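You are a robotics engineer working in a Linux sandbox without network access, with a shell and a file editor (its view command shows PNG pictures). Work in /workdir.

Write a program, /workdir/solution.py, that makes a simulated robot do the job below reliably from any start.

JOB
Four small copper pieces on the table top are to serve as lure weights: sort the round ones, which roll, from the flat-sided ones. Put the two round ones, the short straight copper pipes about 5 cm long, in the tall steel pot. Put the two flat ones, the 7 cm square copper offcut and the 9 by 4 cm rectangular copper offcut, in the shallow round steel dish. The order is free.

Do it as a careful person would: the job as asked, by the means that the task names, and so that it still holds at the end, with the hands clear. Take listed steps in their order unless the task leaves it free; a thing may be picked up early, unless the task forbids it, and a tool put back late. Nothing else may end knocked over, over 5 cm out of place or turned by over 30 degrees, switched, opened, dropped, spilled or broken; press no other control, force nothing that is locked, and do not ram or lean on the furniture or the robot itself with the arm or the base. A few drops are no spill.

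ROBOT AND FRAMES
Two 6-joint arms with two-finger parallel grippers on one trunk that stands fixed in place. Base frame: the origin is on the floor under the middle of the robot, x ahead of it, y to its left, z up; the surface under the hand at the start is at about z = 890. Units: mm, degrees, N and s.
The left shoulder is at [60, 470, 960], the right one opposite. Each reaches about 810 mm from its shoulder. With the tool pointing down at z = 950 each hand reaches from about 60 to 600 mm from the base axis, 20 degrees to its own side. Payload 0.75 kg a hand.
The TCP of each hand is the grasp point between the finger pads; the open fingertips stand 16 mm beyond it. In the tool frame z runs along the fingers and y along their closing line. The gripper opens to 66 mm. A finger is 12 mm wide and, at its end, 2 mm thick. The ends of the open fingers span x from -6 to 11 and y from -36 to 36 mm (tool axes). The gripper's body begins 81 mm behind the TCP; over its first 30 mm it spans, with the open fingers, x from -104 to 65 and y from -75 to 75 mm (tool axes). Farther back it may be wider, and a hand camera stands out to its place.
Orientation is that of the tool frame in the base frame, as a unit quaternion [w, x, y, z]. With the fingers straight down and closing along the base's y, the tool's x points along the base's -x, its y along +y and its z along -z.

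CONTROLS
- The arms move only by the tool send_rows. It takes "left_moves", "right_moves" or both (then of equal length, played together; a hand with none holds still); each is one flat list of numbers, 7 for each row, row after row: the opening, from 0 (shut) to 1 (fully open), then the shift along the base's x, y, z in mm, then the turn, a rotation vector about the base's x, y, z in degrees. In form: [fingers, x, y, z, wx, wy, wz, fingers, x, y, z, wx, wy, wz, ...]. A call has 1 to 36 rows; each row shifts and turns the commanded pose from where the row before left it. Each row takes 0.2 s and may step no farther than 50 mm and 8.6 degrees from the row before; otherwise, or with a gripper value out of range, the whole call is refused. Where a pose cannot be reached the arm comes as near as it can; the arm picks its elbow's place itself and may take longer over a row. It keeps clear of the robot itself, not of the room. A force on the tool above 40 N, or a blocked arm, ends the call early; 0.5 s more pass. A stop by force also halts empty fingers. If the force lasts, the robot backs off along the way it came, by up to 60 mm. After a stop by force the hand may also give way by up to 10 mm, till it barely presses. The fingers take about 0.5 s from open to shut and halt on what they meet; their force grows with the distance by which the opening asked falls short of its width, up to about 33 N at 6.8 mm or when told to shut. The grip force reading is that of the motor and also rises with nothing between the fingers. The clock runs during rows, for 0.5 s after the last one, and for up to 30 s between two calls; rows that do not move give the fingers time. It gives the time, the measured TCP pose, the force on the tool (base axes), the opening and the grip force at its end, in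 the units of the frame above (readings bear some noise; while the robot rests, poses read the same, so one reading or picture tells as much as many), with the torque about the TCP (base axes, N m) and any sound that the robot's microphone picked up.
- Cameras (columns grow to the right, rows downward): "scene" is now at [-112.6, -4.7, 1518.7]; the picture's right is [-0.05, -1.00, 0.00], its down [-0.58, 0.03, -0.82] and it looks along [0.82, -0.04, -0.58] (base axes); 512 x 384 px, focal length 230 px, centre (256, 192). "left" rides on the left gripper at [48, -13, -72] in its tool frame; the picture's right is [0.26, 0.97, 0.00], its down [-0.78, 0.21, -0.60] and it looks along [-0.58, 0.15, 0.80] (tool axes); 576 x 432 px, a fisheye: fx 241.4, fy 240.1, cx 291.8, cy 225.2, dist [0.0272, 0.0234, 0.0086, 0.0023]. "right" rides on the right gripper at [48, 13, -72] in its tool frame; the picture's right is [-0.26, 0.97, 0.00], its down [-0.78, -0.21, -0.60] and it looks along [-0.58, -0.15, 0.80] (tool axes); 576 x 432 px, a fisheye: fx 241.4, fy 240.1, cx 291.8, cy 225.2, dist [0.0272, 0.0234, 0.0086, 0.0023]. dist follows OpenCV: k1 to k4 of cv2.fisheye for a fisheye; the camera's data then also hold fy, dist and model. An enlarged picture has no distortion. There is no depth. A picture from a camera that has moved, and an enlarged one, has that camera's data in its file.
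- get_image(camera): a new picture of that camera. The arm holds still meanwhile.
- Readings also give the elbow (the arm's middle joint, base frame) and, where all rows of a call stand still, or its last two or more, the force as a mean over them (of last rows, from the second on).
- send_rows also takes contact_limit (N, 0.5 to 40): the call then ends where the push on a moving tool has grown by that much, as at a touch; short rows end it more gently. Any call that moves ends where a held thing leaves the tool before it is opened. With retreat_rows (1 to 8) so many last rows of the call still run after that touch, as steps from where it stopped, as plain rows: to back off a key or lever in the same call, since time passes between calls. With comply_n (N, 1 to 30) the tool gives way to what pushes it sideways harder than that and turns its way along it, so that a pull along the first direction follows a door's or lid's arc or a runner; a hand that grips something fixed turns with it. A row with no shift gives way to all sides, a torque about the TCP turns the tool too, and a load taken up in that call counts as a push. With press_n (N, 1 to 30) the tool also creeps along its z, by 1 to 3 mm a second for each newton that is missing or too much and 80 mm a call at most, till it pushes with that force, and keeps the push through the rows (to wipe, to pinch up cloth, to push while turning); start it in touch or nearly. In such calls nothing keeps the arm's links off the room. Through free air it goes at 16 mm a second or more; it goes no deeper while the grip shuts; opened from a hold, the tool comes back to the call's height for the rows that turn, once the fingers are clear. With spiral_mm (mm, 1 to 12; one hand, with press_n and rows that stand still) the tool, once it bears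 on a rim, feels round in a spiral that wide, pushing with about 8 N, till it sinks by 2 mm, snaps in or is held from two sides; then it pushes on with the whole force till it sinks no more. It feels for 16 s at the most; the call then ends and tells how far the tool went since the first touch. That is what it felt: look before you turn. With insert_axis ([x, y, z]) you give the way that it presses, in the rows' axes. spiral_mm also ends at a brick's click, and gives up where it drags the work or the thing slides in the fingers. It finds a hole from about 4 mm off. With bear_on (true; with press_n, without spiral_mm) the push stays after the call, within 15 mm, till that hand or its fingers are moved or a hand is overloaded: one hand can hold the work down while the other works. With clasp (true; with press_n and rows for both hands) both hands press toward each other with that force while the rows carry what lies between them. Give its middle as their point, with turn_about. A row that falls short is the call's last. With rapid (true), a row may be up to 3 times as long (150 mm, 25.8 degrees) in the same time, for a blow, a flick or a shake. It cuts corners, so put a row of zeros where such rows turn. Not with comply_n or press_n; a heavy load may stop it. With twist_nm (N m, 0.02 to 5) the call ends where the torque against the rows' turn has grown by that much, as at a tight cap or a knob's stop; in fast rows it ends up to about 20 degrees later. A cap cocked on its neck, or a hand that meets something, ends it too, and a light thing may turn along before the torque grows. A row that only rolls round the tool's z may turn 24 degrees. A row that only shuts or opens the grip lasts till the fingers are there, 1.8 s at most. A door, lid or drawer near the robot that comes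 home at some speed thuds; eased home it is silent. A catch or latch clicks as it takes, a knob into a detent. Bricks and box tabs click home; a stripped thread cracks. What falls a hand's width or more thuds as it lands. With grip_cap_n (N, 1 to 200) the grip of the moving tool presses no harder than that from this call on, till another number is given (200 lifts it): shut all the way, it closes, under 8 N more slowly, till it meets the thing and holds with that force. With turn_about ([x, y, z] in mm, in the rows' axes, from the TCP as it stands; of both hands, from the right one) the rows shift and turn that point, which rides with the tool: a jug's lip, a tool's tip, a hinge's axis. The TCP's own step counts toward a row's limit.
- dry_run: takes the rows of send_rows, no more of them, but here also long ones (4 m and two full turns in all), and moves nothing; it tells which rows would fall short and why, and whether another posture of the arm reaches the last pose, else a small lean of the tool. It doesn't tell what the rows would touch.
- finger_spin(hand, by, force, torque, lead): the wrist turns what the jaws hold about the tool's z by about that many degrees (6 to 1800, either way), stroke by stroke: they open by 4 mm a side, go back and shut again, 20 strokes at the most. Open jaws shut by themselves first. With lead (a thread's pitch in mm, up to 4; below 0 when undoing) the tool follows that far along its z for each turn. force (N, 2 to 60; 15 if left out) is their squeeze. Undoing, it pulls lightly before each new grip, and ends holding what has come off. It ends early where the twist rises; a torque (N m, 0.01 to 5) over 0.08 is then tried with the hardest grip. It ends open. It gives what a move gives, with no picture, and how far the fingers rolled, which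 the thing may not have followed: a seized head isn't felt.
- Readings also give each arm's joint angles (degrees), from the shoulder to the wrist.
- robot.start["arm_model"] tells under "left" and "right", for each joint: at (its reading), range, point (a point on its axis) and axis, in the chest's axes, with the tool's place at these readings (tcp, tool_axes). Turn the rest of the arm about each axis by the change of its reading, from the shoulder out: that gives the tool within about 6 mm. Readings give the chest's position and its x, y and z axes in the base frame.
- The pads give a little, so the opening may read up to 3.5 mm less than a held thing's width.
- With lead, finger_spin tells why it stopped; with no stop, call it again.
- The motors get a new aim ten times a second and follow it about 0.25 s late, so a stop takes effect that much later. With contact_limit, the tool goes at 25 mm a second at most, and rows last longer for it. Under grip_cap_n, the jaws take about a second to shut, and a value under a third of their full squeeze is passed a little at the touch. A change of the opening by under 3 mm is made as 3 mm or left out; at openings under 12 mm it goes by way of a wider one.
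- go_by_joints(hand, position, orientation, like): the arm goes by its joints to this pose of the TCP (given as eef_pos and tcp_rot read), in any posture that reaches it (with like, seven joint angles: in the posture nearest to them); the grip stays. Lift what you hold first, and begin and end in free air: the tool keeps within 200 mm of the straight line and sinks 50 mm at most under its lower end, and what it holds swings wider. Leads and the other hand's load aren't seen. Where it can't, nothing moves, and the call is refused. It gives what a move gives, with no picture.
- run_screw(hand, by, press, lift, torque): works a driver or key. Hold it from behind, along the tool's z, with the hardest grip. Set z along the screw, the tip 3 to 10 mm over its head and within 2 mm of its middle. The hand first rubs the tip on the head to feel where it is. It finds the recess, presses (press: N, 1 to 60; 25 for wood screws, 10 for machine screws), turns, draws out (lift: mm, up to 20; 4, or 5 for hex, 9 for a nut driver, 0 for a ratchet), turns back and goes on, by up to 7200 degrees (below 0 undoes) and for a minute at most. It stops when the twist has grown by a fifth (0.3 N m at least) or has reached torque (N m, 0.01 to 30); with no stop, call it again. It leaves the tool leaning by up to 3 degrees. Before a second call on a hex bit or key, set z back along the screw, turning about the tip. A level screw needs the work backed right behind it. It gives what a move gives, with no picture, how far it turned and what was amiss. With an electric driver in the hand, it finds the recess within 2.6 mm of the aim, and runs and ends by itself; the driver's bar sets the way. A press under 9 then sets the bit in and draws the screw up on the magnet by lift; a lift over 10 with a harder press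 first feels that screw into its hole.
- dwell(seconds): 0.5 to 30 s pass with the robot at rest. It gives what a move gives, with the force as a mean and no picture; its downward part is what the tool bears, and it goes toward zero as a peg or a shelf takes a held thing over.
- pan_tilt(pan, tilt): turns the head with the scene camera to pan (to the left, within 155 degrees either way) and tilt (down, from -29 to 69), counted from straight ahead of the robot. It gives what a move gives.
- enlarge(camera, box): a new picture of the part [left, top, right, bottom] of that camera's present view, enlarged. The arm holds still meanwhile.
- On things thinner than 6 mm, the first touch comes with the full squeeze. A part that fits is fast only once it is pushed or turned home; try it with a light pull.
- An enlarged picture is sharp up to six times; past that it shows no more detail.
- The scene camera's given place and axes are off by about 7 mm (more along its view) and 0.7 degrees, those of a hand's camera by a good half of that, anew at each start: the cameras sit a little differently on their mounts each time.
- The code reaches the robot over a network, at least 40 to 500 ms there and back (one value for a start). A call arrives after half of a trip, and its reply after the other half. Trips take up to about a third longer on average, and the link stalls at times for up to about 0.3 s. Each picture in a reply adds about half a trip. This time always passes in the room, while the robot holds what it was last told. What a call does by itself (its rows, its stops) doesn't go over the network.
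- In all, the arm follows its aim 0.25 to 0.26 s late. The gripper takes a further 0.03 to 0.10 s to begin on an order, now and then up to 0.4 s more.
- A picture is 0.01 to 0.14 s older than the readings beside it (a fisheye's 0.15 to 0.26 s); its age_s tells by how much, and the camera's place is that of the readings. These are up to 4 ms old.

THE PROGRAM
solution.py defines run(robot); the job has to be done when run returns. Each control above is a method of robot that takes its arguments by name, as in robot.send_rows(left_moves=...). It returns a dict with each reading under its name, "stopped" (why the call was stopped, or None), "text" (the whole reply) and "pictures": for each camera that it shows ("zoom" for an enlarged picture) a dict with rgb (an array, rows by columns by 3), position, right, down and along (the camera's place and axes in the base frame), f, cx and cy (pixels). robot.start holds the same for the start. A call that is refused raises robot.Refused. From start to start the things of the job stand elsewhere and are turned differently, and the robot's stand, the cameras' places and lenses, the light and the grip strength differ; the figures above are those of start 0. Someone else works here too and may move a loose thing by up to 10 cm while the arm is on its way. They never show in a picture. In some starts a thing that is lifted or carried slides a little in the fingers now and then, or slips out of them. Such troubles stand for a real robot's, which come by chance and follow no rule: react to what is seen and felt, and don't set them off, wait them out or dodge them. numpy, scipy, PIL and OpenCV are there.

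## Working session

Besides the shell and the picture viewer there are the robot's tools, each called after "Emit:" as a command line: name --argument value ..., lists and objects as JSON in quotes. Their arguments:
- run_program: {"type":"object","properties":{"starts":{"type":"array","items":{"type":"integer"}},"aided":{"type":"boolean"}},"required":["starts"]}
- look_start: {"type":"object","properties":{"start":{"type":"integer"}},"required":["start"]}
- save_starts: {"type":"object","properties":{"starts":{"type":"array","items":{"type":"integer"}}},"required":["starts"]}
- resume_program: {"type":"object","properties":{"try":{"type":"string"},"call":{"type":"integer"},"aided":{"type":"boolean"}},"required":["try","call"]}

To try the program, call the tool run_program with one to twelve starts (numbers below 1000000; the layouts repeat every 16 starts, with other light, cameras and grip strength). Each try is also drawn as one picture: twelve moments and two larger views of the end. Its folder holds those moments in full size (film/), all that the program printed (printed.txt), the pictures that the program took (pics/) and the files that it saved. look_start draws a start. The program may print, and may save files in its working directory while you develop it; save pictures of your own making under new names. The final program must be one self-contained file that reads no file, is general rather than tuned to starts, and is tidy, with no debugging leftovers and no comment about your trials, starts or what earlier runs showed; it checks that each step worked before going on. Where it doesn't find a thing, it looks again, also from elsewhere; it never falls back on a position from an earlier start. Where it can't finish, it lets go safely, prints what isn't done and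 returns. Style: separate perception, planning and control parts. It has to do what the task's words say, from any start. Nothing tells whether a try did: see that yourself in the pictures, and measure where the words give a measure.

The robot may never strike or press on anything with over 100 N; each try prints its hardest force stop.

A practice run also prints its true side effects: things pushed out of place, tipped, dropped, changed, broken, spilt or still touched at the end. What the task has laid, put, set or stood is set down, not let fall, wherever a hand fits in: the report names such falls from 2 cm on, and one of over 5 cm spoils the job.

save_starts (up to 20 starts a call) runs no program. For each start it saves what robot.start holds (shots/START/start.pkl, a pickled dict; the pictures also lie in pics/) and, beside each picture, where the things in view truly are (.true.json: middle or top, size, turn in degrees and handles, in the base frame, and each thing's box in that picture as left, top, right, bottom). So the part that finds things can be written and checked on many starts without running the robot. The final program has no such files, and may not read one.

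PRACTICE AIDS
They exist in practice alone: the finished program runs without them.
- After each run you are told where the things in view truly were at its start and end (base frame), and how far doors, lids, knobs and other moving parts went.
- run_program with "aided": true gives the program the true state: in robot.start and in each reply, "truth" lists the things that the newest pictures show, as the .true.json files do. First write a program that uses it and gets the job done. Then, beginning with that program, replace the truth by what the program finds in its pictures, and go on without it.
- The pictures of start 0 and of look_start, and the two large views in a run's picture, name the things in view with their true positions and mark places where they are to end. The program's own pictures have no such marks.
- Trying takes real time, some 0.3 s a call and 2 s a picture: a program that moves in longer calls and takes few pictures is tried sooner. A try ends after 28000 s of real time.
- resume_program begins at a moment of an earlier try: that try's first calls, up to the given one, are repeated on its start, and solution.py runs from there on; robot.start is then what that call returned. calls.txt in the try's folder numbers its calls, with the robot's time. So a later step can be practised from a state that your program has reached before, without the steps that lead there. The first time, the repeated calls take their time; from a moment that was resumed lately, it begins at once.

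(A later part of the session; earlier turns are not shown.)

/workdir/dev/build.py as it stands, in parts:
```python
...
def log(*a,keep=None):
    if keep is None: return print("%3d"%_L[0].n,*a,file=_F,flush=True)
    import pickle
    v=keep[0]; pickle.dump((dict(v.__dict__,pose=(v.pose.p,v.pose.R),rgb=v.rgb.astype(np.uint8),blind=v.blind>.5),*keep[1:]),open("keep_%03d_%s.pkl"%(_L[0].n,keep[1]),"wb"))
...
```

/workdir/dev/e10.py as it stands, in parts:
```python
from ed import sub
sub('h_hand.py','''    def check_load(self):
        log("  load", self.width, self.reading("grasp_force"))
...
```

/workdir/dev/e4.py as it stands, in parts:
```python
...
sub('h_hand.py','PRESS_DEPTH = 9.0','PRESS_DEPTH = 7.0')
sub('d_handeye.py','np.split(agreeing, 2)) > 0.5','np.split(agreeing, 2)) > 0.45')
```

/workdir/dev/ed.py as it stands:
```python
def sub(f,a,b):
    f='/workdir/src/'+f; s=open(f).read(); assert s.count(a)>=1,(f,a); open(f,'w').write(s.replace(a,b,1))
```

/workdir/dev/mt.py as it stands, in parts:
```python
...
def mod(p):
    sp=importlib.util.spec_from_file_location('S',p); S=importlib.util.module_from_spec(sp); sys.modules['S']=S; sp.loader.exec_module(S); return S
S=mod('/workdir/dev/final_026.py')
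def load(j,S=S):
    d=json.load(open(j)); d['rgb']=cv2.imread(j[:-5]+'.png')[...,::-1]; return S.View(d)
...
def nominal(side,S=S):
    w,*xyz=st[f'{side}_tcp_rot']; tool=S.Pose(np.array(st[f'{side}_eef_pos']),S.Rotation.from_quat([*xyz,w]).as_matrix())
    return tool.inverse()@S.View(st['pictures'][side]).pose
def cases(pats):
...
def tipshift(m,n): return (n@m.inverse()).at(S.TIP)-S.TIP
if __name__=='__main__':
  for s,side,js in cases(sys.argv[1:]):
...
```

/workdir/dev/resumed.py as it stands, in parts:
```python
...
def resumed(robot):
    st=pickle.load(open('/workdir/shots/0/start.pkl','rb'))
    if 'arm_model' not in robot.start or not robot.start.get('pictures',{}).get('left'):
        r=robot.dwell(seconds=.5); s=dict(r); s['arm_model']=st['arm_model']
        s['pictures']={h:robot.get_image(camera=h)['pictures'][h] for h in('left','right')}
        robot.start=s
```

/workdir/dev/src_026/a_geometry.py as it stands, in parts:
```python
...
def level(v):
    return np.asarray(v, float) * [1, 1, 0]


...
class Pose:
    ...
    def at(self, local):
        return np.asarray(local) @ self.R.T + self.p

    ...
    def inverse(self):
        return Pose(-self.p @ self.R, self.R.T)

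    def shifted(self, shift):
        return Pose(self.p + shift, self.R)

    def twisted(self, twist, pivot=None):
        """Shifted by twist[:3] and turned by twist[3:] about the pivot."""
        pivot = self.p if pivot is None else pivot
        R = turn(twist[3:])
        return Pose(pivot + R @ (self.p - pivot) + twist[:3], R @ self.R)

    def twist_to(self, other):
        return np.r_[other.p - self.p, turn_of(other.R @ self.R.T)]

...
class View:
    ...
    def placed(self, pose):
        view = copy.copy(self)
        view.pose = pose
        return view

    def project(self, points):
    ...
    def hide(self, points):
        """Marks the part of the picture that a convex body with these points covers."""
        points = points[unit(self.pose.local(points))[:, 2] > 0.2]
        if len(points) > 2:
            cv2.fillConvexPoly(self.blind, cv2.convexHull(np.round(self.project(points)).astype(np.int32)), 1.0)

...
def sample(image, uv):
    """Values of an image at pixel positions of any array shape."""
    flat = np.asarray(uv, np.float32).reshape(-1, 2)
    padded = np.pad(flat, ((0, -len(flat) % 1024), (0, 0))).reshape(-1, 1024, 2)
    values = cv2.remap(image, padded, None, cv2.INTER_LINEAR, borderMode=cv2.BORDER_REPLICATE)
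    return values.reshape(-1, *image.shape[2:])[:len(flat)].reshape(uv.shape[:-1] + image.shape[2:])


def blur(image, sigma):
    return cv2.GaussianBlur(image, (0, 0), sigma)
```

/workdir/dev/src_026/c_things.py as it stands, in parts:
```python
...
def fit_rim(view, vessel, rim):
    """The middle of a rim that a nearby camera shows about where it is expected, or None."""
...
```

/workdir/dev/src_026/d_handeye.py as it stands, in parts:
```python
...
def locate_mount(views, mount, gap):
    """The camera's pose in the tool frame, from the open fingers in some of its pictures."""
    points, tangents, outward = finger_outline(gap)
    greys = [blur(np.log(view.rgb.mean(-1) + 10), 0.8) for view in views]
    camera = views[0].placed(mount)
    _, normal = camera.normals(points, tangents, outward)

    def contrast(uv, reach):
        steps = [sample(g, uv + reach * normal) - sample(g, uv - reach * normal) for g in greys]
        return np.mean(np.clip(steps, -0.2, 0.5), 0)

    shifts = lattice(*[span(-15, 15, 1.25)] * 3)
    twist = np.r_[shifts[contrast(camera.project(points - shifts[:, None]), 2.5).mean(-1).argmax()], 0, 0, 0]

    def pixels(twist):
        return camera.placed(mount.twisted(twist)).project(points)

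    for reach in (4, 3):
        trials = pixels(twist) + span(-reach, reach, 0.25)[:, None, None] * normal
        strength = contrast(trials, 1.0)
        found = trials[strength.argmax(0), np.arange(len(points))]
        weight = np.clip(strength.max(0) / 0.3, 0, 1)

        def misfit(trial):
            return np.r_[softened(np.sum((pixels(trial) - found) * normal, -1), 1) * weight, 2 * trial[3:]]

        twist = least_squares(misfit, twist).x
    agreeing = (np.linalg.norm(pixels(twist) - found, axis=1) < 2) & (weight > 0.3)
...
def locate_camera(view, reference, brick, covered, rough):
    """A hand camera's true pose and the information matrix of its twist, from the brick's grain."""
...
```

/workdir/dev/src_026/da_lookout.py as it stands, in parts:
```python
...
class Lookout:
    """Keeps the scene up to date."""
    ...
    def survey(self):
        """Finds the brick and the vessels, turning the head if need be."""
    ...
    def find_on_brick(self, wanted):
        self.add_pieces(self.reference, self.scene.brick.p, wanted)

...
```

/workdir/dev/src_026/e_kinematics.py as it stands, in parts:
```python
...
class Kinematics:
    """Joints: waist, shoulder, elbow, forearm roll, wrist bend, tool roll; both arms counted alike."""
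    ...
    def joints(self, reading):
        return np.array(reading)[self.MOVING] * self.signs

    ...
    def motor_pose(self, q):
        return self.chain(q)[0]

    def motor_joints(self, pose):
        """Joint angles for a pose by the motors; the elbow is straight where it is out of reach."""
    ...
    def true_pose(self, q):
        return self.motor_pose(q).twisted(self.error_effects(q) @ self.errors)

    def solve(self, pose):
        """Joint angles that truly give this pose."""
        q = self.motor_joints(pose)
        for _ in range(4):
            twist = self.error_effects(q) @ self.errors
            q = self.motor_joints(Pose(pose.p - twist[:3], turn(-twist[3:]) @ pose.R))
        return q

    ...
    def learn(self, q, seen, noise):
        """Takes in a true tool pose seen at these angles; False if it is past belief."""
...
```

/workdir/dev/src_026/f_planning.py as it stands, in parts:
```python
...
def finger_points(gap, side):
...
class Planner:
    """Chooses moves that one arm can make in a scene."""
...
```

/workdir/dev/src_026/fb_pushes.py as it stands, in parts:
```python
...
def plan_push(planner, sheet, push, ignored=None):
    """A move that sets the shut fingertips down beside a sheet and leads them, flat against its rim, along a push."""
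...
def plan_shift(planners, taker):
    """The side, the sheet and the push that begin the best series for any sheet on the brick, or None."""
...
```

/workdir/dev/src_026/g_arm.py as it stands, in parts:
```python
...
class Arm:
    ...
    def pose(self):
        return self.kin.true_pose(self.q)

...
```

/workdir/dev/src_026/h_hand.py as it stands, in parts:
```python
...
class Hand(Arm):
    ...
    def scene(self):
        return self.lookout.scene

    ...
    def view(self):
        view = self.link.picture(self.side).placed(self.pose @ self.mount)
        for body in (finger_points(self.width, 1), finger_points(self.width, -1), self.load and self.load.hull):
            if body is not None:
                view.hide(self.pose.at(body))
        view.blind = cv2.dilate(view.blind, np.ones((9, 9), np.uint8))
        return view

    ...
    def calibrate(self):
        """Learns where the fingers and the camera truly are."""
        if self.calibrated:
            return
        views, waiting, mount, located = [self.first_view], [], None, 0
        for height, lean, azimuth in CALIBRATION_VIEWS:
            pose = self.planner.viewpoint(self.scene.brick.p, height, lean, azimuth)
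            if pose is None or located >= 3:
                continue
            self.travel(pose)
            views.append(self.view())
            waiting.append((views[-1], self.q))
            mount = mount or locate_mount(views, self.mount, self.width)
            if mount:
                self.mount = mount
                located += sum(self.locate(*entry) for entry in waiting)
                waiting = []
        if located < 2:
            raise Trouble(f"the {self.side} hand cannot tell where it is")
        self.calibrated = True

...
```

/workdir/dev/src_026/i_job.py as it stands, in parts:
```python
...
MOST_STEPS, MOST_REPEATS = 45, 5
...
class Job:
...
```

```bash
cd /workdir && python3 - <<'E'
import sys; sys.path.insert(0,'/workdir/dev')
from ed import sub
sub('d_handeye.py','''    greys = [blur(np.log(view.rgb.mean(-1) + 10), 0.8) for view in views]
''','''    greys = [blur(np.log(view.rgb.mean(-1) + 10), 0.8) for view in views]
    change = np.log(np.std([blur(view.rgb, 0.8) for view in views], 0).mean(-1) + 10)  # small on the fingers
''')
sub('d_handeye.py','''    def contrast(uv, reach):
        steps = [sample(g, uv + reach * normal) - sample(g, uv - reach * normal) for g in greys]
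''','''    def contrast(images, uv, reach):
        steps = [sample(image, uv + reach * normal) - sample(image, uv - reach * normal) for image in images]
''')
sub('d_handeye.py','''    twist = np.r_[shifts[contrast(camera.project(points - shifts[:, None]), 2.5).mean(-1).argmax()], 0, 0, 0]
''','''    outlines = camera.project(points - shifts[:, None])
    scores = contrast(greys, outlines, 2.5) + contrast([change], outlines, 2.5)
    twist = np.r_[shifts[scores.mean(-1).argmax()], 0, 0, 0]
''')
sub('d_handeye.py','strength = contrast(trials, 1.0)','strength = contrast(greys, trials, 1.0)')
sub('h_hand.py','''            mount = mount or locate_mount(views, self.mount, self.width)
''','''            if mount is None and len(waiting) >= 3:
                mount = locate_mount(views, self.mount, self.width)
''')
E
sed -n '/^ *\(9[8-9]\|1[01][0-9]\) /p' runs/028_start48271/log.txt | cut -c1-170 | head -24
cat > dev/x8.py <<'E'
exec(open('/workdir/dev/resumed.py').read())
def run(robot):
    resumed(robot); j=Job(robot); j.wanted-=Counter({'pipe':2})
    global MOST_STEPS; MOST_STEPS=1
    j.run()
E
cd dev && python3 build.py x8.py
```

```text
 98 survey brick [271.6  38.5 922. ] -90.1 pot [ 466.4  121.1 1005. ] dish [ 311.4 -181.8  932. ] 3497
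 98   find rectangular offcut False 1.47 [273.5 -33.3 923. ] 175 922.0
 98   series 1 cost 91
 98 SHIFT 4 right rectangular offcut [273.5 -33.3 923. ] -> [232.1 -28.2 923. ] 171
 99   at right [322.9 -40.9 961.7] q [ 59.  31.  60.   2.  89. -27.] F [-10.2, -18.5, -5.5]
100   fix [0.5 0.2 0.2] [-0.   0.2  0. ]
100   sight 0.82 [ 0.3 -0.2  0. ] 0.0
101   at right [325.4 -38.6 973.2] q [ 59.  31.  58.   1.  90. -27.] F [0.2, -0.9, -8.8]
103     settle [-1.7 -1.2 -2.5] dq [  3. -30. 100.  17. -64.  -1.] fr [ 18. 117.  36.  20.  20.  20.]
104   reach miss 0.7 [-0.5  0.2 -0.5] F [-11.7, -18.9, -4.2]
105   landed [ 0.   0.3 -1.2] F [5.7, 12.2, 17.3]
106   pressed [ 1.9  0.9 -0. ] F [9.0, 16.0, 1.1]
108   at right [ 296.4 -399.  1123.9] q [ 18. -20.  96.  -0. 103.  17.] F [11.2, 2.4, 8.5]
113 survey brick [271.5  38.6 922. ] -90.1 pot [ 466.4  121.1 1005. ] dish [ 311.4 -181.7  932. ] 3503
113   find rectangular offcut False 1.45 [234.  -28.4 923. ] 171 922.0
113 SCOOP rectangular offcut [ 67.1 -37.4   1. ]
114   at right [191.  -30.  987.3] q [ 98.  24.  92. -62.  85.  24.] F [2.5, -13.4, 0.9]
115   fix [ 0.1 -0.4 -0.8] [-0.1 -0.   0. ]
115   sight 1.43 [-0.2 -0.3  0. ] 0.0
117   fix [ 0.6 -0.4 -0.5] [-0.  -0.1  0.1]
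117   reach miss 1.1 [ 0.7 -0.5  0.7] F [-2.0, 2.5, 5.5]
119   fix [0.1 0.3 0.5] [ 0.1 -0.   0.1]
119   reach miss 0.6 [-0.5 -0.  -0.3] F [-2.6, 18.5, -5.6]
```

Emit:
resume_program --try "027_start48271" --call 80 --aided false

```text
start 48271: the program ran to its end; ended at 218 s after 26 calls; force stops 0; side effects: none; picture: runs/029_start48271/film.png
truly, at the start (base frame, mm): short copper pipe middle [258.0, 118.0, 930.0], turned -28.0 degrees; steel quench pot middle [465.0, 123.0, 948.0], turned -99.0 degrees; short copper pipe middle [261.0, -40.0, 930.0], turned 85.0 degrees; copper offcut middle [260.0, -30.0, 922.0], turned 175.0 degrees; dish top [308.0, -180.0, 904.0], turned -90.0 degrees; copper offcut middle [268.0, 115.0, 922.0], turned -28.0 degrees; wooden mallet middle [288.0, -400.0, 920.0], turned -86.0 degrees; firebrick middle [268.0, 40.0, 906.0], turned -90.0 degrees; steel parts dish middle [308.0, -180.0, 911.0], turned -90.0 degrees; curved copper strip middle [564.0, 236.0, 890.0], turned -90.0 degrees; propane torch middle [655.0, -657.0, 1071.0], turned -160.0 degrees
truly, at the end (base frame, mm): steel quench pot middle [465.0, 123.0, 948.0], turned -99.0 degrees; copper offcut middle [225.0, -33.0, 922.0], turned 178.0 degrees; dish top [308.0, -180.0, 904.0], turned -90.0 degrees; copper offcut middle [268.0, 115.0, 922.0], turned -29.0 degrees; wooden mallet middle [288.0, -400.0, 920.0], turned -86.0 degrees; steel parts dish middle [308.0, -180.0, 911.0], turned -90.0 degrees; first bend of the curved copper strip middle [553.0, 372.0, 890.0], turned to 0.0 degrees (shut 0.0, open 70.0); second bend of the curved copper strip middle [554.0, 327.0, 890.0], turned to 0.0 degrees (shut 0.0, open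 70.0); third bend of the curved copper strip middle [558.0, 281.0, 890.0], turned to 0.0 degrees (shut 0.0, open 70.0); curved copper strip middle [564.0, 236.0, 890.0], turned -90.0 degrees; firebrick middle [268.0, 40.0, 906.0], turned -90.0 degrees
truly, parts that move: first bend of the curved copper strip turns from 0 (shut) to 70 (open) degrees: 0 at the start, 0 to 0 on the way, 0 at the end; second bend of the curved copper strip turns from 0 (shut) to 70 (open) degrees: 0 at the start, 0 to 0 on the way, 0 at the end; third bend of the curved copper strip turns from 0 (shut) to 70 (open) degrees: 0 at the start, 0 to 0 on the way, 0 at the end; sixth bend of the curved copper strip turns from 0 (shut) to 70 (open) degrees: 0 at the start, 0 to 0 on the way, 0 at the end; fifth bend of the curved copper strip turns from 0 (shut) to 70 (open) degrees: 0 at the start, 0 to 0 on the way, 0 at the end
Not done: a square offcut is not known to be in the dish.
Not done: a rectangular offcut is not known to be in the dish.
```

```bash
cd /workdir && cat > dev/x9.py <<'E'
def run(robot):
    s=robot.start
    for k in('right_eef_pos','right_joint angles','right_contact_force','right_gripper_width'): print(k,s[k])
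    robot.get_image(camera='right'); robot.enlarge(camera='scene',box=[215,190,305,257])
E
cd dev && python3 build.py x9.py
```

```text
(no output)
```

Emit:
resume_program --try "027_start48271" --call 69

```text
start 48271: the program ran to its end; ended at 150 s after 2 calls; force stops 0; side effects: firebrick is still touched; picture: runs/030_start48271/film.png
truly, at the start (base frame, mm): short copper pipe middle [258.0, 118.0, 930.0], turned -28.0 degrees; steel quench pot middle [465.0, 123.0, 948.0], turned -99.0 degrees; short copper pipe middle [261.0, -40.0, 930.0], turned 85.0 degrees; copper offcut middle [260.0, -30.0, 922.0], turned 175.0 degrees; dish top [308.0, -180.0, 904.0], turned -90.0 degrees; copper offcut middle [268.0, 115.0, 922.0], turned -28.0 degrees; wooden mallet middle [288.0, -400.0, 920.0], turned -86.0 degrees; firebrick middle [268.0, 40.0, 906.0], turned -90.0 degrees; steel parts dish middle [308.0, -180.0, 911.0], turned -90.0 degrees; curved copper strip middle [564.0, 236.0, 890.0], turned -90.0 degrees; propane torch middle [655.0, -657.0, 1071.0], turned -160.0 degrees
truly, at the end (base frame, mm): short copper pipe middle [464.0, 122.0, 917.0], turned 50.0 degrees; steel quench pot middle [465.0, 123.0, 948.0], turned -99.0 degrees; short copper pipe middle [471.0, 116.0, 902.0], turned -130.0 degrees; copper offcut middle [260.0, -34.0, 922.0], turned 176.0 degrees; dish top [308.0, -180.0, 904.0], turned -90.0 degrees; copper offcut middle [268.0, 115.0, 922.0], turned -28.0 degrees; firebrick middle [268.0, 40.0, 906.0], turned -90.0 degrees; steel parts dish middle [308.0, -180.0, 911.0], turned -90.0 degrees; sixth bend of the curved copper strip middle [600.0, 105.0, 890.0], turned to 0.0 degrees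 (shut 0.0, open 70.0); first bend of the curved copper strip middle [553.0, 372.0, 890.0], turned to 0.0 degrees (shut 0.0, open 70.0); curved copper strip middle [564.0, 236.0, 890.0], turned -90.0 degrees; second bend of the curved copper strip middle [554.0, 327.0, 890.0], turned to 0.0 degrees (shut 0.0, open 70.0); third bend of the curved copper strip middle [558.0, 281.0, 890.0], turned to 0.0 degrees (shut 0.0, open 70.0); wooden mallet middle [288.0, -400.0, 920.0], turned -86.0 degrees
truly, parts that move: first bend of the curved copper strip turns from 0 (shut) to 70 (open) degrees: 0 at the start, 0 to 0 on the way, 0 at the end; second bend of the curved copper strip turns from 0 (shut) to 70 (open) degrees: 0 at the start, 0 to 0 on the way, 0 at the end; third bend of the curved copper strip turns from 0 (shut) to 70 (open) degrees: 0 at the start, 0 to 0 on the way, 0 at the end; sixth bend of the curved copper strip turns from 0 (shut) to 70 (open) degrees: 0 at the start, 0 to 0 on the way, 0 at the end
right_eef_pos [311.0, -25.4, 938.8]
right_joint angles [60.2, 32.1, 0.0, 66.3, 0.8, 80.5, -24.8]
right_contact_force [2.4, 3.9, 12.9]
right_gripper_width 0.0
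```

Emit:
resume_program --try "027_start48271" --call 72

```text
start 48271: the program ran to its end; ended at 154 s after 2 calls; force stops 0; side effects: firebrick is still touched; picture: runs/031_start48271/film.png
truly, at the start (base frame, mm): short copper pipe middle [258.0, 118.0, 930.0], turned -28.0 degrees; steel quench pot middle [465.0, 123.0, 948.0], turned -99.0 degrees; short copper pipe middle [261.0, -40.0, 930.0], turned 85.0 degrees; copper offcut middle [260.0, -30.0, 922.0], turned 175.0 degrees; dish top [308.0, -180.0, 904.0], turned -90.0 degrees; copper offcut middle [268.0, 115.0, 922.0], turned -28.0 degrees; wooden mallet middle [288.0, -400.0, 920.0], turned -86.0 degrees; firebrick middle [268.0, 40.0, 906.0], turned -90.0 degrees; steel parts dish middle [308.0, -180.0, 911.0], turned -90.0 degrees; curved copper strip middle [564.0, 236.0, 890.0], turned -90.0 degrees; propane torch middle [655.0, -657.0, 1071.0], turned -160.0 degrees
truly, at the end (base frame, mm): steel quench pot middle [465.0, 123.0, 948.0], turned -99.0 degrees; copper offcut middle [260.0, -34.0, 922.0], turned 176.0 degrees; dish top [308.0, -180.0, 904.0], turned -90.0 degrees; copper offcut middle [268.0, 115.0, 922.0], turned -28.0 degrees; firebrick middle [268.0, 40.0, 906.0], turned -90.0 degrees; steel parts dish middle [308.0, -180.0, 911.0], turned -90.0 degrees; sixth bend of the curved copper strip middle [600.0, 105.0, 890.0], turned to 0.0 degrees (shut 0.0, open 70.0); first bend of the curved copper strip middle [553.0, 372.0, 890.0], turned to 0.0 degrees (shut 0.0, open 70.0); curved copper strip middle [564.0, 236.0, 890.0], turned -90.0 degrees; second bend of the curved copper strip middle [554.0, 327.0, 890.0], turned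 to 0.0 degrees (shut 0.0, open 70.0); third bend of the curved copper strip middle [558.0, 281.0, 890.0], turned to 0.0 degrees (shut 0.0, open 70.0); wooden mallet middle [288.0, -400.0, 920.0], turned -86.0 degrees
truly, parts that move: sixth bend of the curved copper strip turns from 0 (shut) to 70 (open) degrees: 0 at the start, 0 to 0 on the way, 0 at the end; first bend of the curved copper strip turns from 0 (shut) to 70 (open) degrees: 0 at the start, 0 to 0 on the way, 0 at the end; second bend of the curved copper strip turns from 0 (shut) to 70 (open) degrees: 0 at the start, 0 to 0 on the way, 0 at the end; third bend of the curved copper strip turns from 0 (shut) to 70 (open) degrees: 0 at the start, 0 to 0 on the way, 0 at the end
right_eef_pos [311.3, -25.6, 938.8]
right_joint angles [60.0, 32.0, 0.0, 66.5, 1.3, 80.3, -24.8]
right_contact_force [-2.0, -1.7, 20.7]
right_gripper_width 0.0
```

Emit:
resume_program --try "027_start48271" --call 73

```text
start 48271: the program ran to its end; ended at 156 s after 2 calls; force stops 0; side effects: firebrick is still touched; picture: runs/032_start48271/film.png
truly, at the start (base frame, mm): short copper pipe middle [258.0, 118.0, 930.0], turned -28.0 degrees; steel quench pot middle [465.0, 123.0, 948.0], turned -99.0 degrees; short copper pipe middle [261.0, -40.0, 930.0], turned 85.0 degrees; copper offcut middle [260.0, -30.0, 922.0], turned 175.0 degrees; dish top [308.0, -180.0, 904.0], turned -90.0 degrees; copper offcut middle [268.0, 115.0, 922.0], turned -28.0 degrees; wooden mallet middle [288.0, -400.0, 920.0], turned -86.0 degrees; firebrick middle [268.0, 40.0, 906.0], turned -90.0 degrees; steel parts dish middle [308.0, -180.0, 911.0], turned -90.0 degrees; curved copper strip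 middle [564.0, 236.0, 890.0], turned -90.0 degrees; propane torch middle [655.0, -657.0, 1071.0], turned -160.0 degrees
truly, at the end (base frame, mm): steel quench pot middle [465.0, 123.0, 948.0], turned -99.0 degrees; copper offcut middle [260.0, -34.0, 922.0], turned 176.0 degrees; dish top [308.0, -180.0, 904.0], turned -90.0 degrees; copper offcut middle [268.0, 115.0, 922.0], turned -28.0 degrees; firebrick middle [268.0, 40.0, 906.0], turned -90.0 degrees; steel parts dish middle [308.0, -180.0, 911.0], turned -90.0 degrees; sixth bend of the curved copper strip middle [600.0, 105.0, 890.0], turned to 0.0 degrees (shut 0.0, open 70.0); first bend of the curved copper strip middle [553.0, 372.0, 890.0], turned to 0.0 degrees (shut 0.0, open 70.0); curved copper strip middle [564.0, 236.0, 890.0], turned -90.0 degrees; second bend of the curved copper strip middle [554.0, 327.0, 890.0], turned to 0.0 degrees (shut 0.0, open 70.0); third bend of the curved copper strip middle [558.0, 281.0, 890.0], turned to 0.0 degrees (shut 0.0, open 70.0); wooden mallet middle [288.0, -400.0, 920.0], turned -86.0 degrees
truly, parts that move: sixth bend of the curved copper strip turns from 0 (shut) to 70 (open) degrees: 0 at the start, 0 to 0 on the way, 0 at the end; first bend of the curved copper strip turns from 0 (shut) to 70 (open) degrees: 0 at the start, 0 to 0 on the way, 0 at the end; second bend of the curved copper strip turns from 0 (shut) to 70 (open) degrees: 0 at the start, 0 to 0 on the way, 0 at the end; third bend of the curved copper strip turns from 0 (shut) to 70 (open) degrees: 0 at the start, 0 to 0 on the way, 0 at the end
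right_eef_pos [311.3, -25.6, 938.8]
right_joint angles [60.0, 32.1, 0.0, 66.3, 1.3, 80.5, -24.8]
right_contact_force [-10.1, -15.1, 17.1]
right_gripper_width 0.0
```

```bash
cd /workdir/dev && python3 build.py final && cp ../solution.py new.py && cat > mt4.py <<'E'
from mt import *
N=mod('/workdir/dev/new.py'); n=0
for run in ['027_start48271','028_start48271','027_start987653','028_start987653']:
    js=sorted(glob.glob(f'/workdir/runs/{run}/pics/*_right.json')); V=[load(j) for j in js[:5]]; n=nominal('right')
    f=lambda m: None if m is None else tipshift(m,n)
    print(run,'old2',f(S.locate_mount(V[:2],n,65.9)),'old5',f(S.locate_mount(V,n,65.9)),'new4',f(N.locate_mount(V[:4],n,65.9)))
E
python3 mt4.py
```

```text
027_start48271 old2 [-0.8  3.1  0.8] old5 [-0.9  3.1  1.4] new4 [-0.9  3.1  1.3]
028_start48271 old2 [-0.7  3.2  0.6] old5 [-0.9  3.1  1.5] new4 [-0.9  3.1  1.4]
027_start987653 old2 [ 3.3 -3.3 -9.8] old5 [-1.3 -0.6  3.7] new4 [-1.3 -0.6  3.7]
028_start987653 old2 [ 3.4 -3.3 -9.9] old5 [-1.3 -0.6  3.8] new4 [-1.3 -0.6  3.7]
```

```bash
cd /workdir/dev && cat > rp.py <<'E'
"""Offline replay of the camera fixes of a try."""
from mt import *
from collections import Counter
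class FL:
    def __init__(s,S,js): s.S=S; s.js=js; s.i=0
    def call(s,*a,**k): pass
    def nxt(s,kind):
        while kind not in s.js[s.i].split('/')[-1]: s.i+=1
        s.i+=1; return load(s.js[s.i-1],s.S)
    def picture(s,c): return s.nxt(c)
    def enlarged(s,c,b): return s.nxt('zoom')
def replay(S,run,side,upto=999):
    js=sorted(glob.glob(f'/workdir/runs/{run}/pics/*.json')); js=[j for j in js if 0<int(j.split('/')[-1][:3])<=upto]
    L=FL(S,js); lo=S.Lookout(L); n=nominal(side,S); kin=S.Kinematics(st,side)
    hj=sorted(glob.glob(f'/workdir/runs/{run}/pics/*_{side}.json')); mount=S.locate_mount([load(j,S) for j in hj[:4]],n,65.9)
    while L.i<len(js):
        nm=js[L.i].split('/')[-1]
        if 'scene' in nm: lo.survey(); lo.find_on_brick(Counter(['pipe','pipe',*S.SHEET_CORNERS])); continue
        L.i+=1
        if side not in nm: continue
        v=load(js[L.i-1],S); q=kin.motor_joints(v.pose@n.inverse()); before=kin.true_pose(q); v=v.placed(before@mount)
        for f in(1,-1): v.hide(before.at(S.finger_points(65.9,f)))
        v.blind=cv2.dilate(v.blind,np.ones((9,9),np.uint8))
        yield nm,v,q,kin,mount,lo
def fix(S,v,q,kin,mount,lo,rough=None):
    before=kin.true_pose(q)
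    f=S.locate_camera(v.placed(before@mount),lo.reference,lo.scene.brick,lo.scene.covered,rough=kin.last_seen is None if rough is None else rough)
    if f is None: return None
    cam,info=f; tool=cam@mount.inverse(); lever=np.eye(6); lever[:3,3:]=np.radians(np.cross(np.eye(3),tool.p-cam.p)).T
    return tool,lever@np.linalg.inv(info)@lever.T
if __name__=='__main__':
    for run in sys.argv[2:]:
      for nm,v,q,kin,mount,lo in replay(S,run,sys.argv[1],125):
        f=fix(S,v,q,kin,mount,lo); before=kin.true_pose(q)
        if f is None: print(nm,'none'); continue
        print(nm,'fix',f[0].at(S.TIP)-before.at(S.TIP),before.twist_to(f[0])[3:],'vs motors',f[0].at(S.TIP)-kin.motor_pose(q).at(S.TIP),'sd',np.sqrt(np.diag(f[1])),kin.learn(q,*f),'brick',lo.scene.brick.p)
E
python3 rp.py right 027_start48271 028_start48271
```

```text
077_right.json fix [ 5.  -0.7 -0.8] [-1.2 -0.3 -0.9] vs motors [ 5.  -0.7 -0.8] sd [1.  0.8 0.6 0.5 0.5 0.2] True brick [271.9  38.9 922. ]
079_right.json fix [-0.2  0.2  0.1] [-0.1  0.2  0.2] vs motors [ 3.1 -0.4 -2. ] sd [0.3 0.3 0.3 0.2 0.3 0.1] True brick [271.9  38.9 922. ]
082_right.json fix [ 0.1  0.  -0.5] [-0.  -0.2 -0. ] vs motors [ 5.8 -0.7 -0.4] sd [0.3 0.4 0.4 0.3 0.4 0.1] True brick [271.9  38.9 922. ]
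084_right.json fix [ 0.2  0.7 -0.9] [0.  0.2 0. ] vs motors [ 4.8 -0.6 -1.1] sd [1.2 0.5 0.9 0.5 1.1 0.2] True brick [271.9  38.9 922. ]
102_right.json fix [ 0.1  0.3 -0. ] [-0.   0.2  0.1] vs motors [ 4.8 -0.4 -0.7] sd [0.8 0.4 0.7 0.4 0.8 0.2] True brick [271.9  39.  922. ]
121_right.json fix [ 0.4 -0.   0.1] [-0.   0.2  0. ] vs motors [ 5.1 -0.6 -0.6] sd [0.9 0.4 0.8 0.4 0.9 0.2] True brick [272.   39.2 922. ]
091_right.json fix [ 4.7 -0.9 -1. ] [-1.4 -0.4 -0.9] vs motors [ 4.7 -0.9 -1. ] sd [0.8 0.5 0.6 0.3 0.5 0.1] True brick [271.5  38.5 922. ]
093_right.json fix [-0.1  0.   0.4] [-0.   0.2  0.2] vs motors [ 2.6 -0.6 -2.2] sd [0.4 0.3 0.4 0.2 0.3 0.1] True brick [271.5  38.5 922. ]
096_right.json fix [-0.1  0.2 -0.6] [ 0.  -0.1 -0. ] vs motors [ 5.2 -0.8 -0.7] sd [0.4 0.5 0.4 0.3 0.4 0.1] True brick [271.5  38.5 922. ]
098_right.json fix [-2.2 -0.3 -0.4] [ 0.1  0.1 -0.1] vs motors [3.  0.2 1.5] sd [1.1 1.  1.7 0.5 0.5 0.3] True brick [271.5  38.5 922. ]
100_right.json fix [-0.7  0.3  0.2] [-0.   0.1 -0.2] vs motors [2.8 0.7 1.8] sd [1.3 0.6 1.1 0.4 0.4 0.3] True brick [271.5  38.5 922. ]
104_right.json fix [-0.1 -0.   0.2] [-0. -0. -0.] vs motors [3.2 0.3 1.5] sd [1.1 0.4 0.9 0.5 0.4 0.3] True brick [271.5  38.5 922. ]
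107_right.json fix [-0.3  0.4  0.1] [-0.2  0.1 -0.1] vs motors [2.9 0.3 1.3] sd [0.9 1.1 1.7 0.6 0.6 0.3] True brick [271.5  38.5 922. ]
110_right.json none
122_right.json fix [ 0.5  0.2 -0.4] [0.  0.1 0.1] vs motors [ 4.3 -1.  -1. ] sd [0.8 0.4 0.7 0.2 0.7 0.2] True brick [271.6  38.5 922. ]
```

```bash
cd /workdir/dev && cut -c1-170 ../runs/029_start48271/log.txt | sed -n '2,4p;11,20p'; cat > rp2.py <<'E'
from rp import *
for nm,v,q,kin,mount,lo in replay(S,'027_start48271','right',102):
    f=fix(S,v,q,kin,mount,lo); kin.learn(q,*f)
    if nm[:3] in('084','102'):
        P={'right':S.Planner(kin,lo.scene),'left':S.Planner(S.Kinematics(st,'left'),lo.scene)}
        side,sheet,push=S.plan_shift(P,P['right']); m=S.plan_push(P['right'],sheet,push)
        print(nm,side,sheet.kind.name,sheet.pose.p,push.point,push.normal,'tip now',kin.true_pose(q).at(S.TIP),'q',q)
        for p in m.poses[:3]+[m.poses[1].shifted(S.Z*6)]: print('  ',p.at(S.TIP),kin.solve(p))
        for r in([60.2,32.1,0,66.3,.8,80.5,-24.8],): print('stuck',kin.true_pose(kin.joints(r)).at(S.TIP),kin.joints(r))
E
python3 rp2.py
```

```text
  5   find rectangular offcut False 1.47 [265.7 -34.5 923. ] 175 922.0
  5   find square offcut False 1.47 [275.  106.1 923. ] -29 922.0
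  5   series 1 cost 69
 11   fix [ 0.3 -0.2 -0.8] [-0.1 -0.2 -0.1]
 12   at right [316.3 -37.5 974.6] q [ 59.  31.  58.   3.  92. -27.] F [8.3, 14.1, -0.1]
 13   fix [ 0.6  0.1 -0.1] [-0.1  0.1 -0. ]
 13   sight 0.84 [ 0.4 -0.2  0. ] 0.0
 15     settle [0.  0.2 2.6] dq [ 16. -41.  18. -37. -20. -14.] fr [ 18. 117.  36.  20.  20.  20.]
 16     settle [-0.7 -0.9 -1.2] dq [ -4.   9.   8.  13.  20. -14.] fr [ 18. 117.  36.  20.  20.  20.]
 17     settle [ 0.9 -1.  -1.2] dq [ -4.   9.   8. -27.   0.  46.] fr [ 18. 117.  36.  20.  20.  20.]
 18   reach miss 1.4 [-0.5 -1.3  0.2] F [-1.8, -3.1, -7.7]
 19   landed [-0.3 -0.2 -2. ] F [6.8, 11.4, 18.5]
 20   pressed [ 1.7  0.7 -0. ] F [6.3, 13.1, 0.1]
084_right.json right rectangular offcut [266.3 -35.2 923. ] [-41.8  -1.7   0. ] [1. 0. 0.] tip now [314.9 -30.4 963.3] q [ 59.4  32.6  57.6   2.8  90.3 -25. ]
   [317.3 -37.6 974. ] [ 59.6  29.8  60.2   0.9  89.  -26.7]
   [317.3 -37.6 924. ] [ 59.6  30.8  68.2   0.9  80.  -26.7]
   [310.3 -37.1 924. ] [ 60.3  30.1  69.3   0.9  79.6 -26. ]
   [317.3 -37.6 930. ] [ 59.6  30.6  67.3   0.9  81.1 -26.7]
stuck [315.7 -29.9 922. ] [ 60.2  32.1  66.3   0.8  80.5 -24.8]
102_right.json right rectangular offcut [266.4 -35.2 923. ] [-41.8  -1.7   0. ] [1. 0. 0.] tip now [313.9 -33.5 948.5] q [ 59.9  31.9  61.5   1.4  87.1 -25.2]
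   [317.3 -37.6 974. ] [ 59.5  29.8  60.2   0.9  89.  -26.7]
   [317.3 -37.6 924. ] [ 59.5  30.8  68.2   0.9  80.  -26.7]
   [310.3 -37.  924. ] [ 60.3  30.1  69.3   0.9  79.6 -26. ]
   [317.3 -37.6 930. ] [ 59.5  30.6  67.4   0.9  81.  -26.7]
stuck [315.6 -29.8 922. ] [ 60.2  32.1  66.3   0.8  80.5 -24.8]
```

```bash
cd /workdir && cat > dev/x9.py <<'E'
def run(robot):
    s=robot.start; print(s['text'][:0],s['right_eef_pos'],s['right_joint angles'],s['right_contact_force'])
    for dz in(50,30,-30):
        s=robot.send_rows(right_moves=[0,0,0,dz/5,0,0,0]*5+[0,0,0,0,0,0,0]); print(dz,s['right_eef_pos'],s['right_joint angles'],s['right_contact_force'])
E
cd dev && python3 build.py x9.py; sed -n 64,76p ../runs/027_start48271/calls.txt
```

```text
64 141.2 s send_rows
65 141.4 s get_image
66 145.1 s send_rows
67 145.2 s get_image
68 147.3 s send_rows
69 149.5 s send_rows
70 151.0 s send_rows
71 152.5 s send_rows
72 154.0 s send_rows
73 155.5 s send_rows
74 157.7 s send_rows
75 161.6 s send_rows
76 163.9 s send_rows
```

Emit:
resume_program --try "027_start48271" --call 69

```text
start 48271: the program ran to its end; ended at 155 s after 3 calls; force stops 0; side effects: none; picture: runs/033_start48271/film.png
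truly, at the start (base frame, mm): short copper pipe middle [258.0, 118.0, 930.0], turned -28.0 degrees; steel quench pot middle [465.0, 123.0, 948.0], turned -99.0 degrees; short copper pipe middle [261.0, -40.0, 930.0], turned 85.0 degrees; copper offcut middle [260.0, -30.0, 922.0], turned 175.0 degrees; dish top [308.0, -180.0, 904.0], turned -90.0 degrees; copper offcut middle [268.0, 115.0, 922.0], turned -28.0 degrees; wooden mallet middle [288.0, -400.0, 920.0], turned -86.0 degrees; firebrick middle [268.0, 40.0, 906.0], turned -90.0 degrees; steel parts dish middle [308.0, -180.0, 911.0], turned -90.0 degrees; curved copper strip middle [564.0, 236.0, 890.0], turned -90.0 degrees; propane torch middle [655.0, -657.0, 1071.0], turned -160.0 degrees
truly, at the end (base frame, mm): steel quench pot middle [465.0, 123.0, 948.0], turned -99.0 degrees; copper offcut middle [260.0, -34.0, 922.0], turned 176.0 degrees; dish top [308.0, -180.0, 904.0], turned -90.0 degrees; copper offcut middle [268.0, 115.0, 922.0], turned -28.0 degrees; firebrick middle [268.0, 40.0, 906.0], turned -90.0 degrees; steel parts dish middle [308.0, -180.0, 911.0], turned -90.0 degrees; sixth bend of the curved copper strip middle [600.0, 105.0, 890.0], turned to 0.0 degrees (shut 0.0, open 70.0); first bend of the curved copper strip middle [553.0, 372.0, 890.0], turned to 0.0 degrees (shut 0.0, open 70.0); second bend of the curved copper strip middle [554.0, 327.0, 890.0], turned to 0.0 degrees (shut 0.0, open 70.0); curved copper strip middle [564.0, 236.0, 890.0], turned -90.0 degrees; third bend of the curved copper strip middle [558.0, 281.0, 890.0], turned to 0.0 degrees (shut 0.0, open 70.0)
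truly, parts that move: sixth bend of the curved copper strip turns from 0 (shut) to 70 (open) degrees: 0 at the start, 0 to 0 on the way, 0 at the end; first bend of the curved copper strip turns from 0 (shut) to 70 (open) degrees: 0 at the start, 0 to 0 on the way, 0 at the end; second bend of the curved copper strip turns from 0 (shut) to 70 (open) degrees: 0 at the start, 0 to 0 on the way, 0 at the end; third bend of the curved copper strip turns from 0 (shut) to 70 (open) degrees: 0 at the start, 0 to 0 on the way, 0 at the end
 [311.0, -25.4, 938.8] [60.2, 32.1, 0.0, 66.3, 0.8, 80.5, -24.8] [2.4, 3.9, 12.9]
50 [309.9, -27.2, 974.1] [60.3, 32.1, 0.0, 59.5, 0.8, 88.8, -24.7] [-6.0, -10.8, -5.0]
30 [310.1, -26.9, 1007.3] [60.3, 32.1, 0.0, 53.2, 0.8, 94.8, -24.7] [-11.7, -20.7, -8.9]
-30 [310.4, -26.0, 978.2] [60.3, 32.1, 0.0, 58.7, 0.8, 89.3, -24.7] [2.6, 3.9, 3.2]
```

Emit:
resume_program --try "027_start48271" --call 73

```text
start 48271: the program ran to its end; ended at 161 s after 3 calls; force stops 0; side effects: none; picture: runs/034_start48271/film.png
truly, at the start (base frame, mm): short copper pipe middle [258.0, 118.0, 930.0], turned -28.0 degrees; steel quench pot middle [465.0, 123.0, 948.0], turned -99.0 degrees; short copper pipe middle [261.0, -40.0, 930.0], turned 85.0 degrees; copper offcut middle [260.0, -30.0, 922.0], turned 175.0 degrees; dish top [308.0, -180.0, 904.0], turned -90.0 degrees; copper offcut middle [268.0, 115.0, 922.0], turned -28.0 degrees; wooden mallet middle [288.0, -400.0, 920.0], turned -86.0 degrees; firebrick middle [268.0, 40.0, 906.0], turned -90.0 degrees; steel parts dish middle [308.0, -180.0, 911.0], turned -90.0 degrees; curved copper strip middle [564.0, 236.0, 890.0], turned -90.0 degrees; propane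 torch middle [655.0, -657.0, 1071.0], turned -160.0 degrees
truly, at the end (base frame, mm): steel quench pot middle [465.0, 123.0, 948.0], turned -99.0 degrees; copper offcut middle [260.0, -34.0, 922.0], turned 176.0 degrees; dish top [308.0, -180.0, 904.0], turned -90.0 degrees; copper offcut middle [268.0, 115.0, 922.0], turned -29.0 degrees; firebrick middle [268.0, 40.0, 906.0], turned -90.0 degrees; steel parts dish middle [308.0, -180.0, 911.0], turned -90.0 degrees; sixth bend of the curved copper strip middle [600.0, 105.0, 890.0], turned to 0.0 degrees (shut 0.0, open 70.0); first bend of the curved copper strip middle [553.0, 372.0, 890.0], turned to 0.0 degrees (shut 0.0, open 70.0); second bend of the curved copper strip middle [554.0, 327.0, 890.0], turned to 0.0 degrees (shut 0.0, open 70.0); curved copper strip middle [564.0, 236.0, 890.0], turned -90.0 degrees; third bend of the curved copper strip middle [558.0, 281.0, 890.0], turned to 0.0 degrees (shut 0.0, open 70.0); wooden mallet middle [288.0, -400.0, 920.0], turned -86.0 degrees
truly, parts that move: sixth bend of the curved copper strip turns from 0 (shut) to 70 (open) degrees: 0 at the start, 0 to 0 on the way, 0 at the end; first bend of the curved copper strip turns from 0 (shut) to 70 (open) degrees: 0 at the start, 0 to 0 on the way, 0 at the end; second bend of the curved copper strip turns from 0 (shut) to 70 (open) degrees: 0 at the start, 0 to 0 on the way, 0 at the end; third bend of the curved copper strip turns from 0 (shut) to 70 (open) degrees: 0 at the start, 0 to 0 on the way, 0 at the end
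 [311.3, -25.6, 938.8] [60.0, 32.1, 0.0, 66.3, 1.3, 80.5, -24.8] [-10.1, -15.1, 17.1]
50 [308.4, -30.5, 954.9] [60.0, 33.7, 0.0, 60.6, 1.3, 88.7, -24.8] [-9.5, -15.2, -5.9]
30 [308.8, -30.4, 983.1] [60.0, 33.7, 0.0, 55.2, 1.3, 94.3, -24.8] [-9.5, -15.5, -7.8]
-30 [309.5, -29.0, 959.6] [60.0, 33.7, 0.0, 59.6, 1.3, 89.2, -24.8] [4.7, 8.2, 6.9]
```

```bash
cd /workdir/dev && cat > mt5.py <<'E'
from mt import *
N=mod('/workdir/dev/new.py'); rng=np.random.default_rng(0)
js=sorted(glob.glob('/workdir/runs/027_start48271/pics/*_right.json')); V=[load(j) for j in js[:5]]; n=nominal('right'); print(js[:3])
for i in range(14):
    m=n.twisted(np.r_[rng.normal(0,.1,3),rng.normal(0,.06,3)]); g=65.9+rng.normal(0,.1)
    f=lambda r: None if r is None else tipshift(r,n)
    print('old',f(S.locate_mount(V[:2],m,g)),'new',f(N.locate_mount(V[:4],m,g)))
E
python3 mt5.py
```

```text
['/workdir/runs/027_start48271/pics/000_right.json', '/workdir/runs/027_start48271/pics/077_right.json', '/workdir/runs/027_start48271/pics/079_right.json']
old [-0.9  3.1  0.9] new [-1.   3.1  1.5]
old [-0.8  3.1  0.6] new [-0.9  3.1  1.3]
old [-0.8  3.1  0.7] new [-0.9  3.1  1.3]
old [-0.8  3.1  0.6] new [-0.8  3.1  1.2]
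old [-0.8  3.1  0.8] new [-0.9  3.1  1.3]
old [-0.9  3.1  1. ] new [-1.   3.1  1.5]
old [-1.   3.1  1. ] new [-1.   3.   1.6]
old [  3.6   0.1 -12. ] new [-1.   3.1  1.4]
old [-0.9  3.1  1.1] new [-1.   3.1  1.6]
old [-0.7  3.1  0.5] new [-0.8  3.1  1. ]
old [  3.7   0.1 -12.1] new [-0.9  3.1  1.2]
old [-0.7  3.1  0.6] new [-0.8  3.1  1.1]
old [-0.8  3.1  0.6] new [-0.9  3.1  1.2]
old [-0.8  3.1  0.7] new [-0.9  3.1  1.2]
```

```bash
cd /workdir/dev && cat > mt6.py <<'E'
from mt import *
N=mod('/workdir/dev/new.py'); rng=np.random.default_rng(0); k=0; D=[]
for run in ['028','027','026','025','023','022','020']:
  for s,side,js in cases([run]):
    V=[load(j,N) for j in js[:5]]; n=nominal(side,N); ref=S.locate_mount(V,n,65.9); k+=1
    for i in range(2):
        m=N.locate_mount(V[:4],n.twisted(np.r_[rng.normal(0,.4,3),rng.normal(0,.1,3)]),65.9)
        if m is None or ref is None or np.linalg.norm(tipshift(m,ref))>1.5: print(run,s,side,None if m is None or ref is None else tipshift(m,ref))
        else: D.append(np.linalg.norm(tipshift(m,ref)))
print(k,np.percentile(D,[50,90,100]))
E
python3 mt6.py > mt6.txt 2>&1 &
cd /workdir/dev && cat > pc.py <<'E'
from rp import *
out=[]
for run in sorted(glob.glob('/workdir/runs/02[67]_*')):
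    run=run.split('/')[-1]
    for side in('left','right'):
        if len(glob.glob(f'/workdir/runs/{run}/pics/*_{side}.json'))<5: continue
        for nm,v,q,kin,mount,lo in replay(S,run,side,100):
            pot=lo.scene.vessels[S.POT]
            if np.linalg.norm(S.level(v.pose.p-pot))<150 and v.pose.p[2]>1040 and kin.last_seen is not None and np.linalg.norm(S.level(kin.true_pose(q).at(S.TIP)-lo.scene.brick.p))>120:
                v.blind=v.blind*0; rim=S.fit_rim(v,S.POT,pot)
                if rim is not None: out.append((run,nm[:-5],v.pose.p,v.pose.R,rim))
            else:
                f=fix(S,v,q,kin,mount,lo)
                if f: kin.learn(q,*f)
pickle.dump(out,open('pc.pkl','wb')); print(len(out))
E
time timeout 570 python3 pc.py; cat mt6.txt
```

```text
Traceback (most recent call last):
  File "/workdir/dev/pc.py", line 7, in <module>
    for nm,v,q,kin,mount,lo in replay(S,run,side,100):
                               ~~~~~~^^^^^^^^^^^^^^^^
  File "/workdir/dev/rp.py", line 18, in replay
    if 'scene' in nm: lo.survey(); lo.find_on_brick(Counter(['pipe','pipe',*S.SHEET_CORNERS])); continue
                      ~~~~~~~~~^^
  File "/workdir/dev/final_026.py", line 806, in survey
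    brick = self.locate_brick()
  File "/workdir/dev/final_026.py", line 786, in locate_brick
    view = self.close_up(brick.p, 155)
  File "/workdir/dev/final_026.py", line 780, in close_up
    return self.corrected(self.link.enlarged("scene", [*(centre - reach), *(centre + reach)]))
                          ~~~~~~~~~~~~~~~~~~^^^^^^^^^^^^^^^^^^^^^^^^^^^^^^^^^^^^^^^^^^^^^^^^^
  File "/workdir/dev/rp.py", line 11, in enlarged
    def enlarged(s,c,b): return s.nxt('zoom')
                                ~~~~~^^^^^^^^
  File "/workdir/dev/rp.py", line 8, in nxt
    while kind not in s.js[s.i].split('/')[-1]: s.i+=1
                      ~~~~^^^^^
IndexError: list index out of range

real	1m12.851s
user	1m9.695s
sys	0m0.269s
```

```bash
cd /workdir; ls; ls dev dev/src 2>/dev/null; cat dev/mt6.txt; wc -l dev/src/*
```

```text
data
dev
pics
runs
shots
solution.py
src
start0
dev:
__pycache__
a.png
allr.pkl
build.py
cl.py
d1.py
e1.py
e10.py
e2.py
e3.py
e4.py
e5.py
e6.py
e7.py
e8.py
e9.py
ed.py
exp.py
final_026.py
fp.py
k1.py
k2.py
kp.py
layouts.pkl
lib.py
m0.png
m1.png
m1.py
m2.png
m2.py
m3.png
mont.py
mt.py
mt2.py
mt3.py
mt4.py
mt5.py
mt6.py
mt6.txt
new.py
p2.py
p3.py
p4.py
p5.py
p6.py
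p7.py
p8.py
pc.py
ps.py
pt.py
pv.png
pv.py
pv2.py
pv3.py
pv4.py
pv_above0.png
pv_retreat.png
q1.py
q2.py
q3.py
q4.py
q5.py
q6.py
q7.py
reg.py
resumed.py
rp.py
rp2.py
sh.py
sm.py
src_018
src_022
src_025
src_026
src_topdrag
st.py
t1.py
t2.py
t3.py
t4.py
t5.py
t6.py
t7.py
ver.png
ver.py
x1.py
x2.py
x3.py
x4.py
x5.py
x6.py
x7.py
x8.py
x9.py
132 [0.1 0.2 0.5]wc: 'dev/src/*': No such file or directory
```

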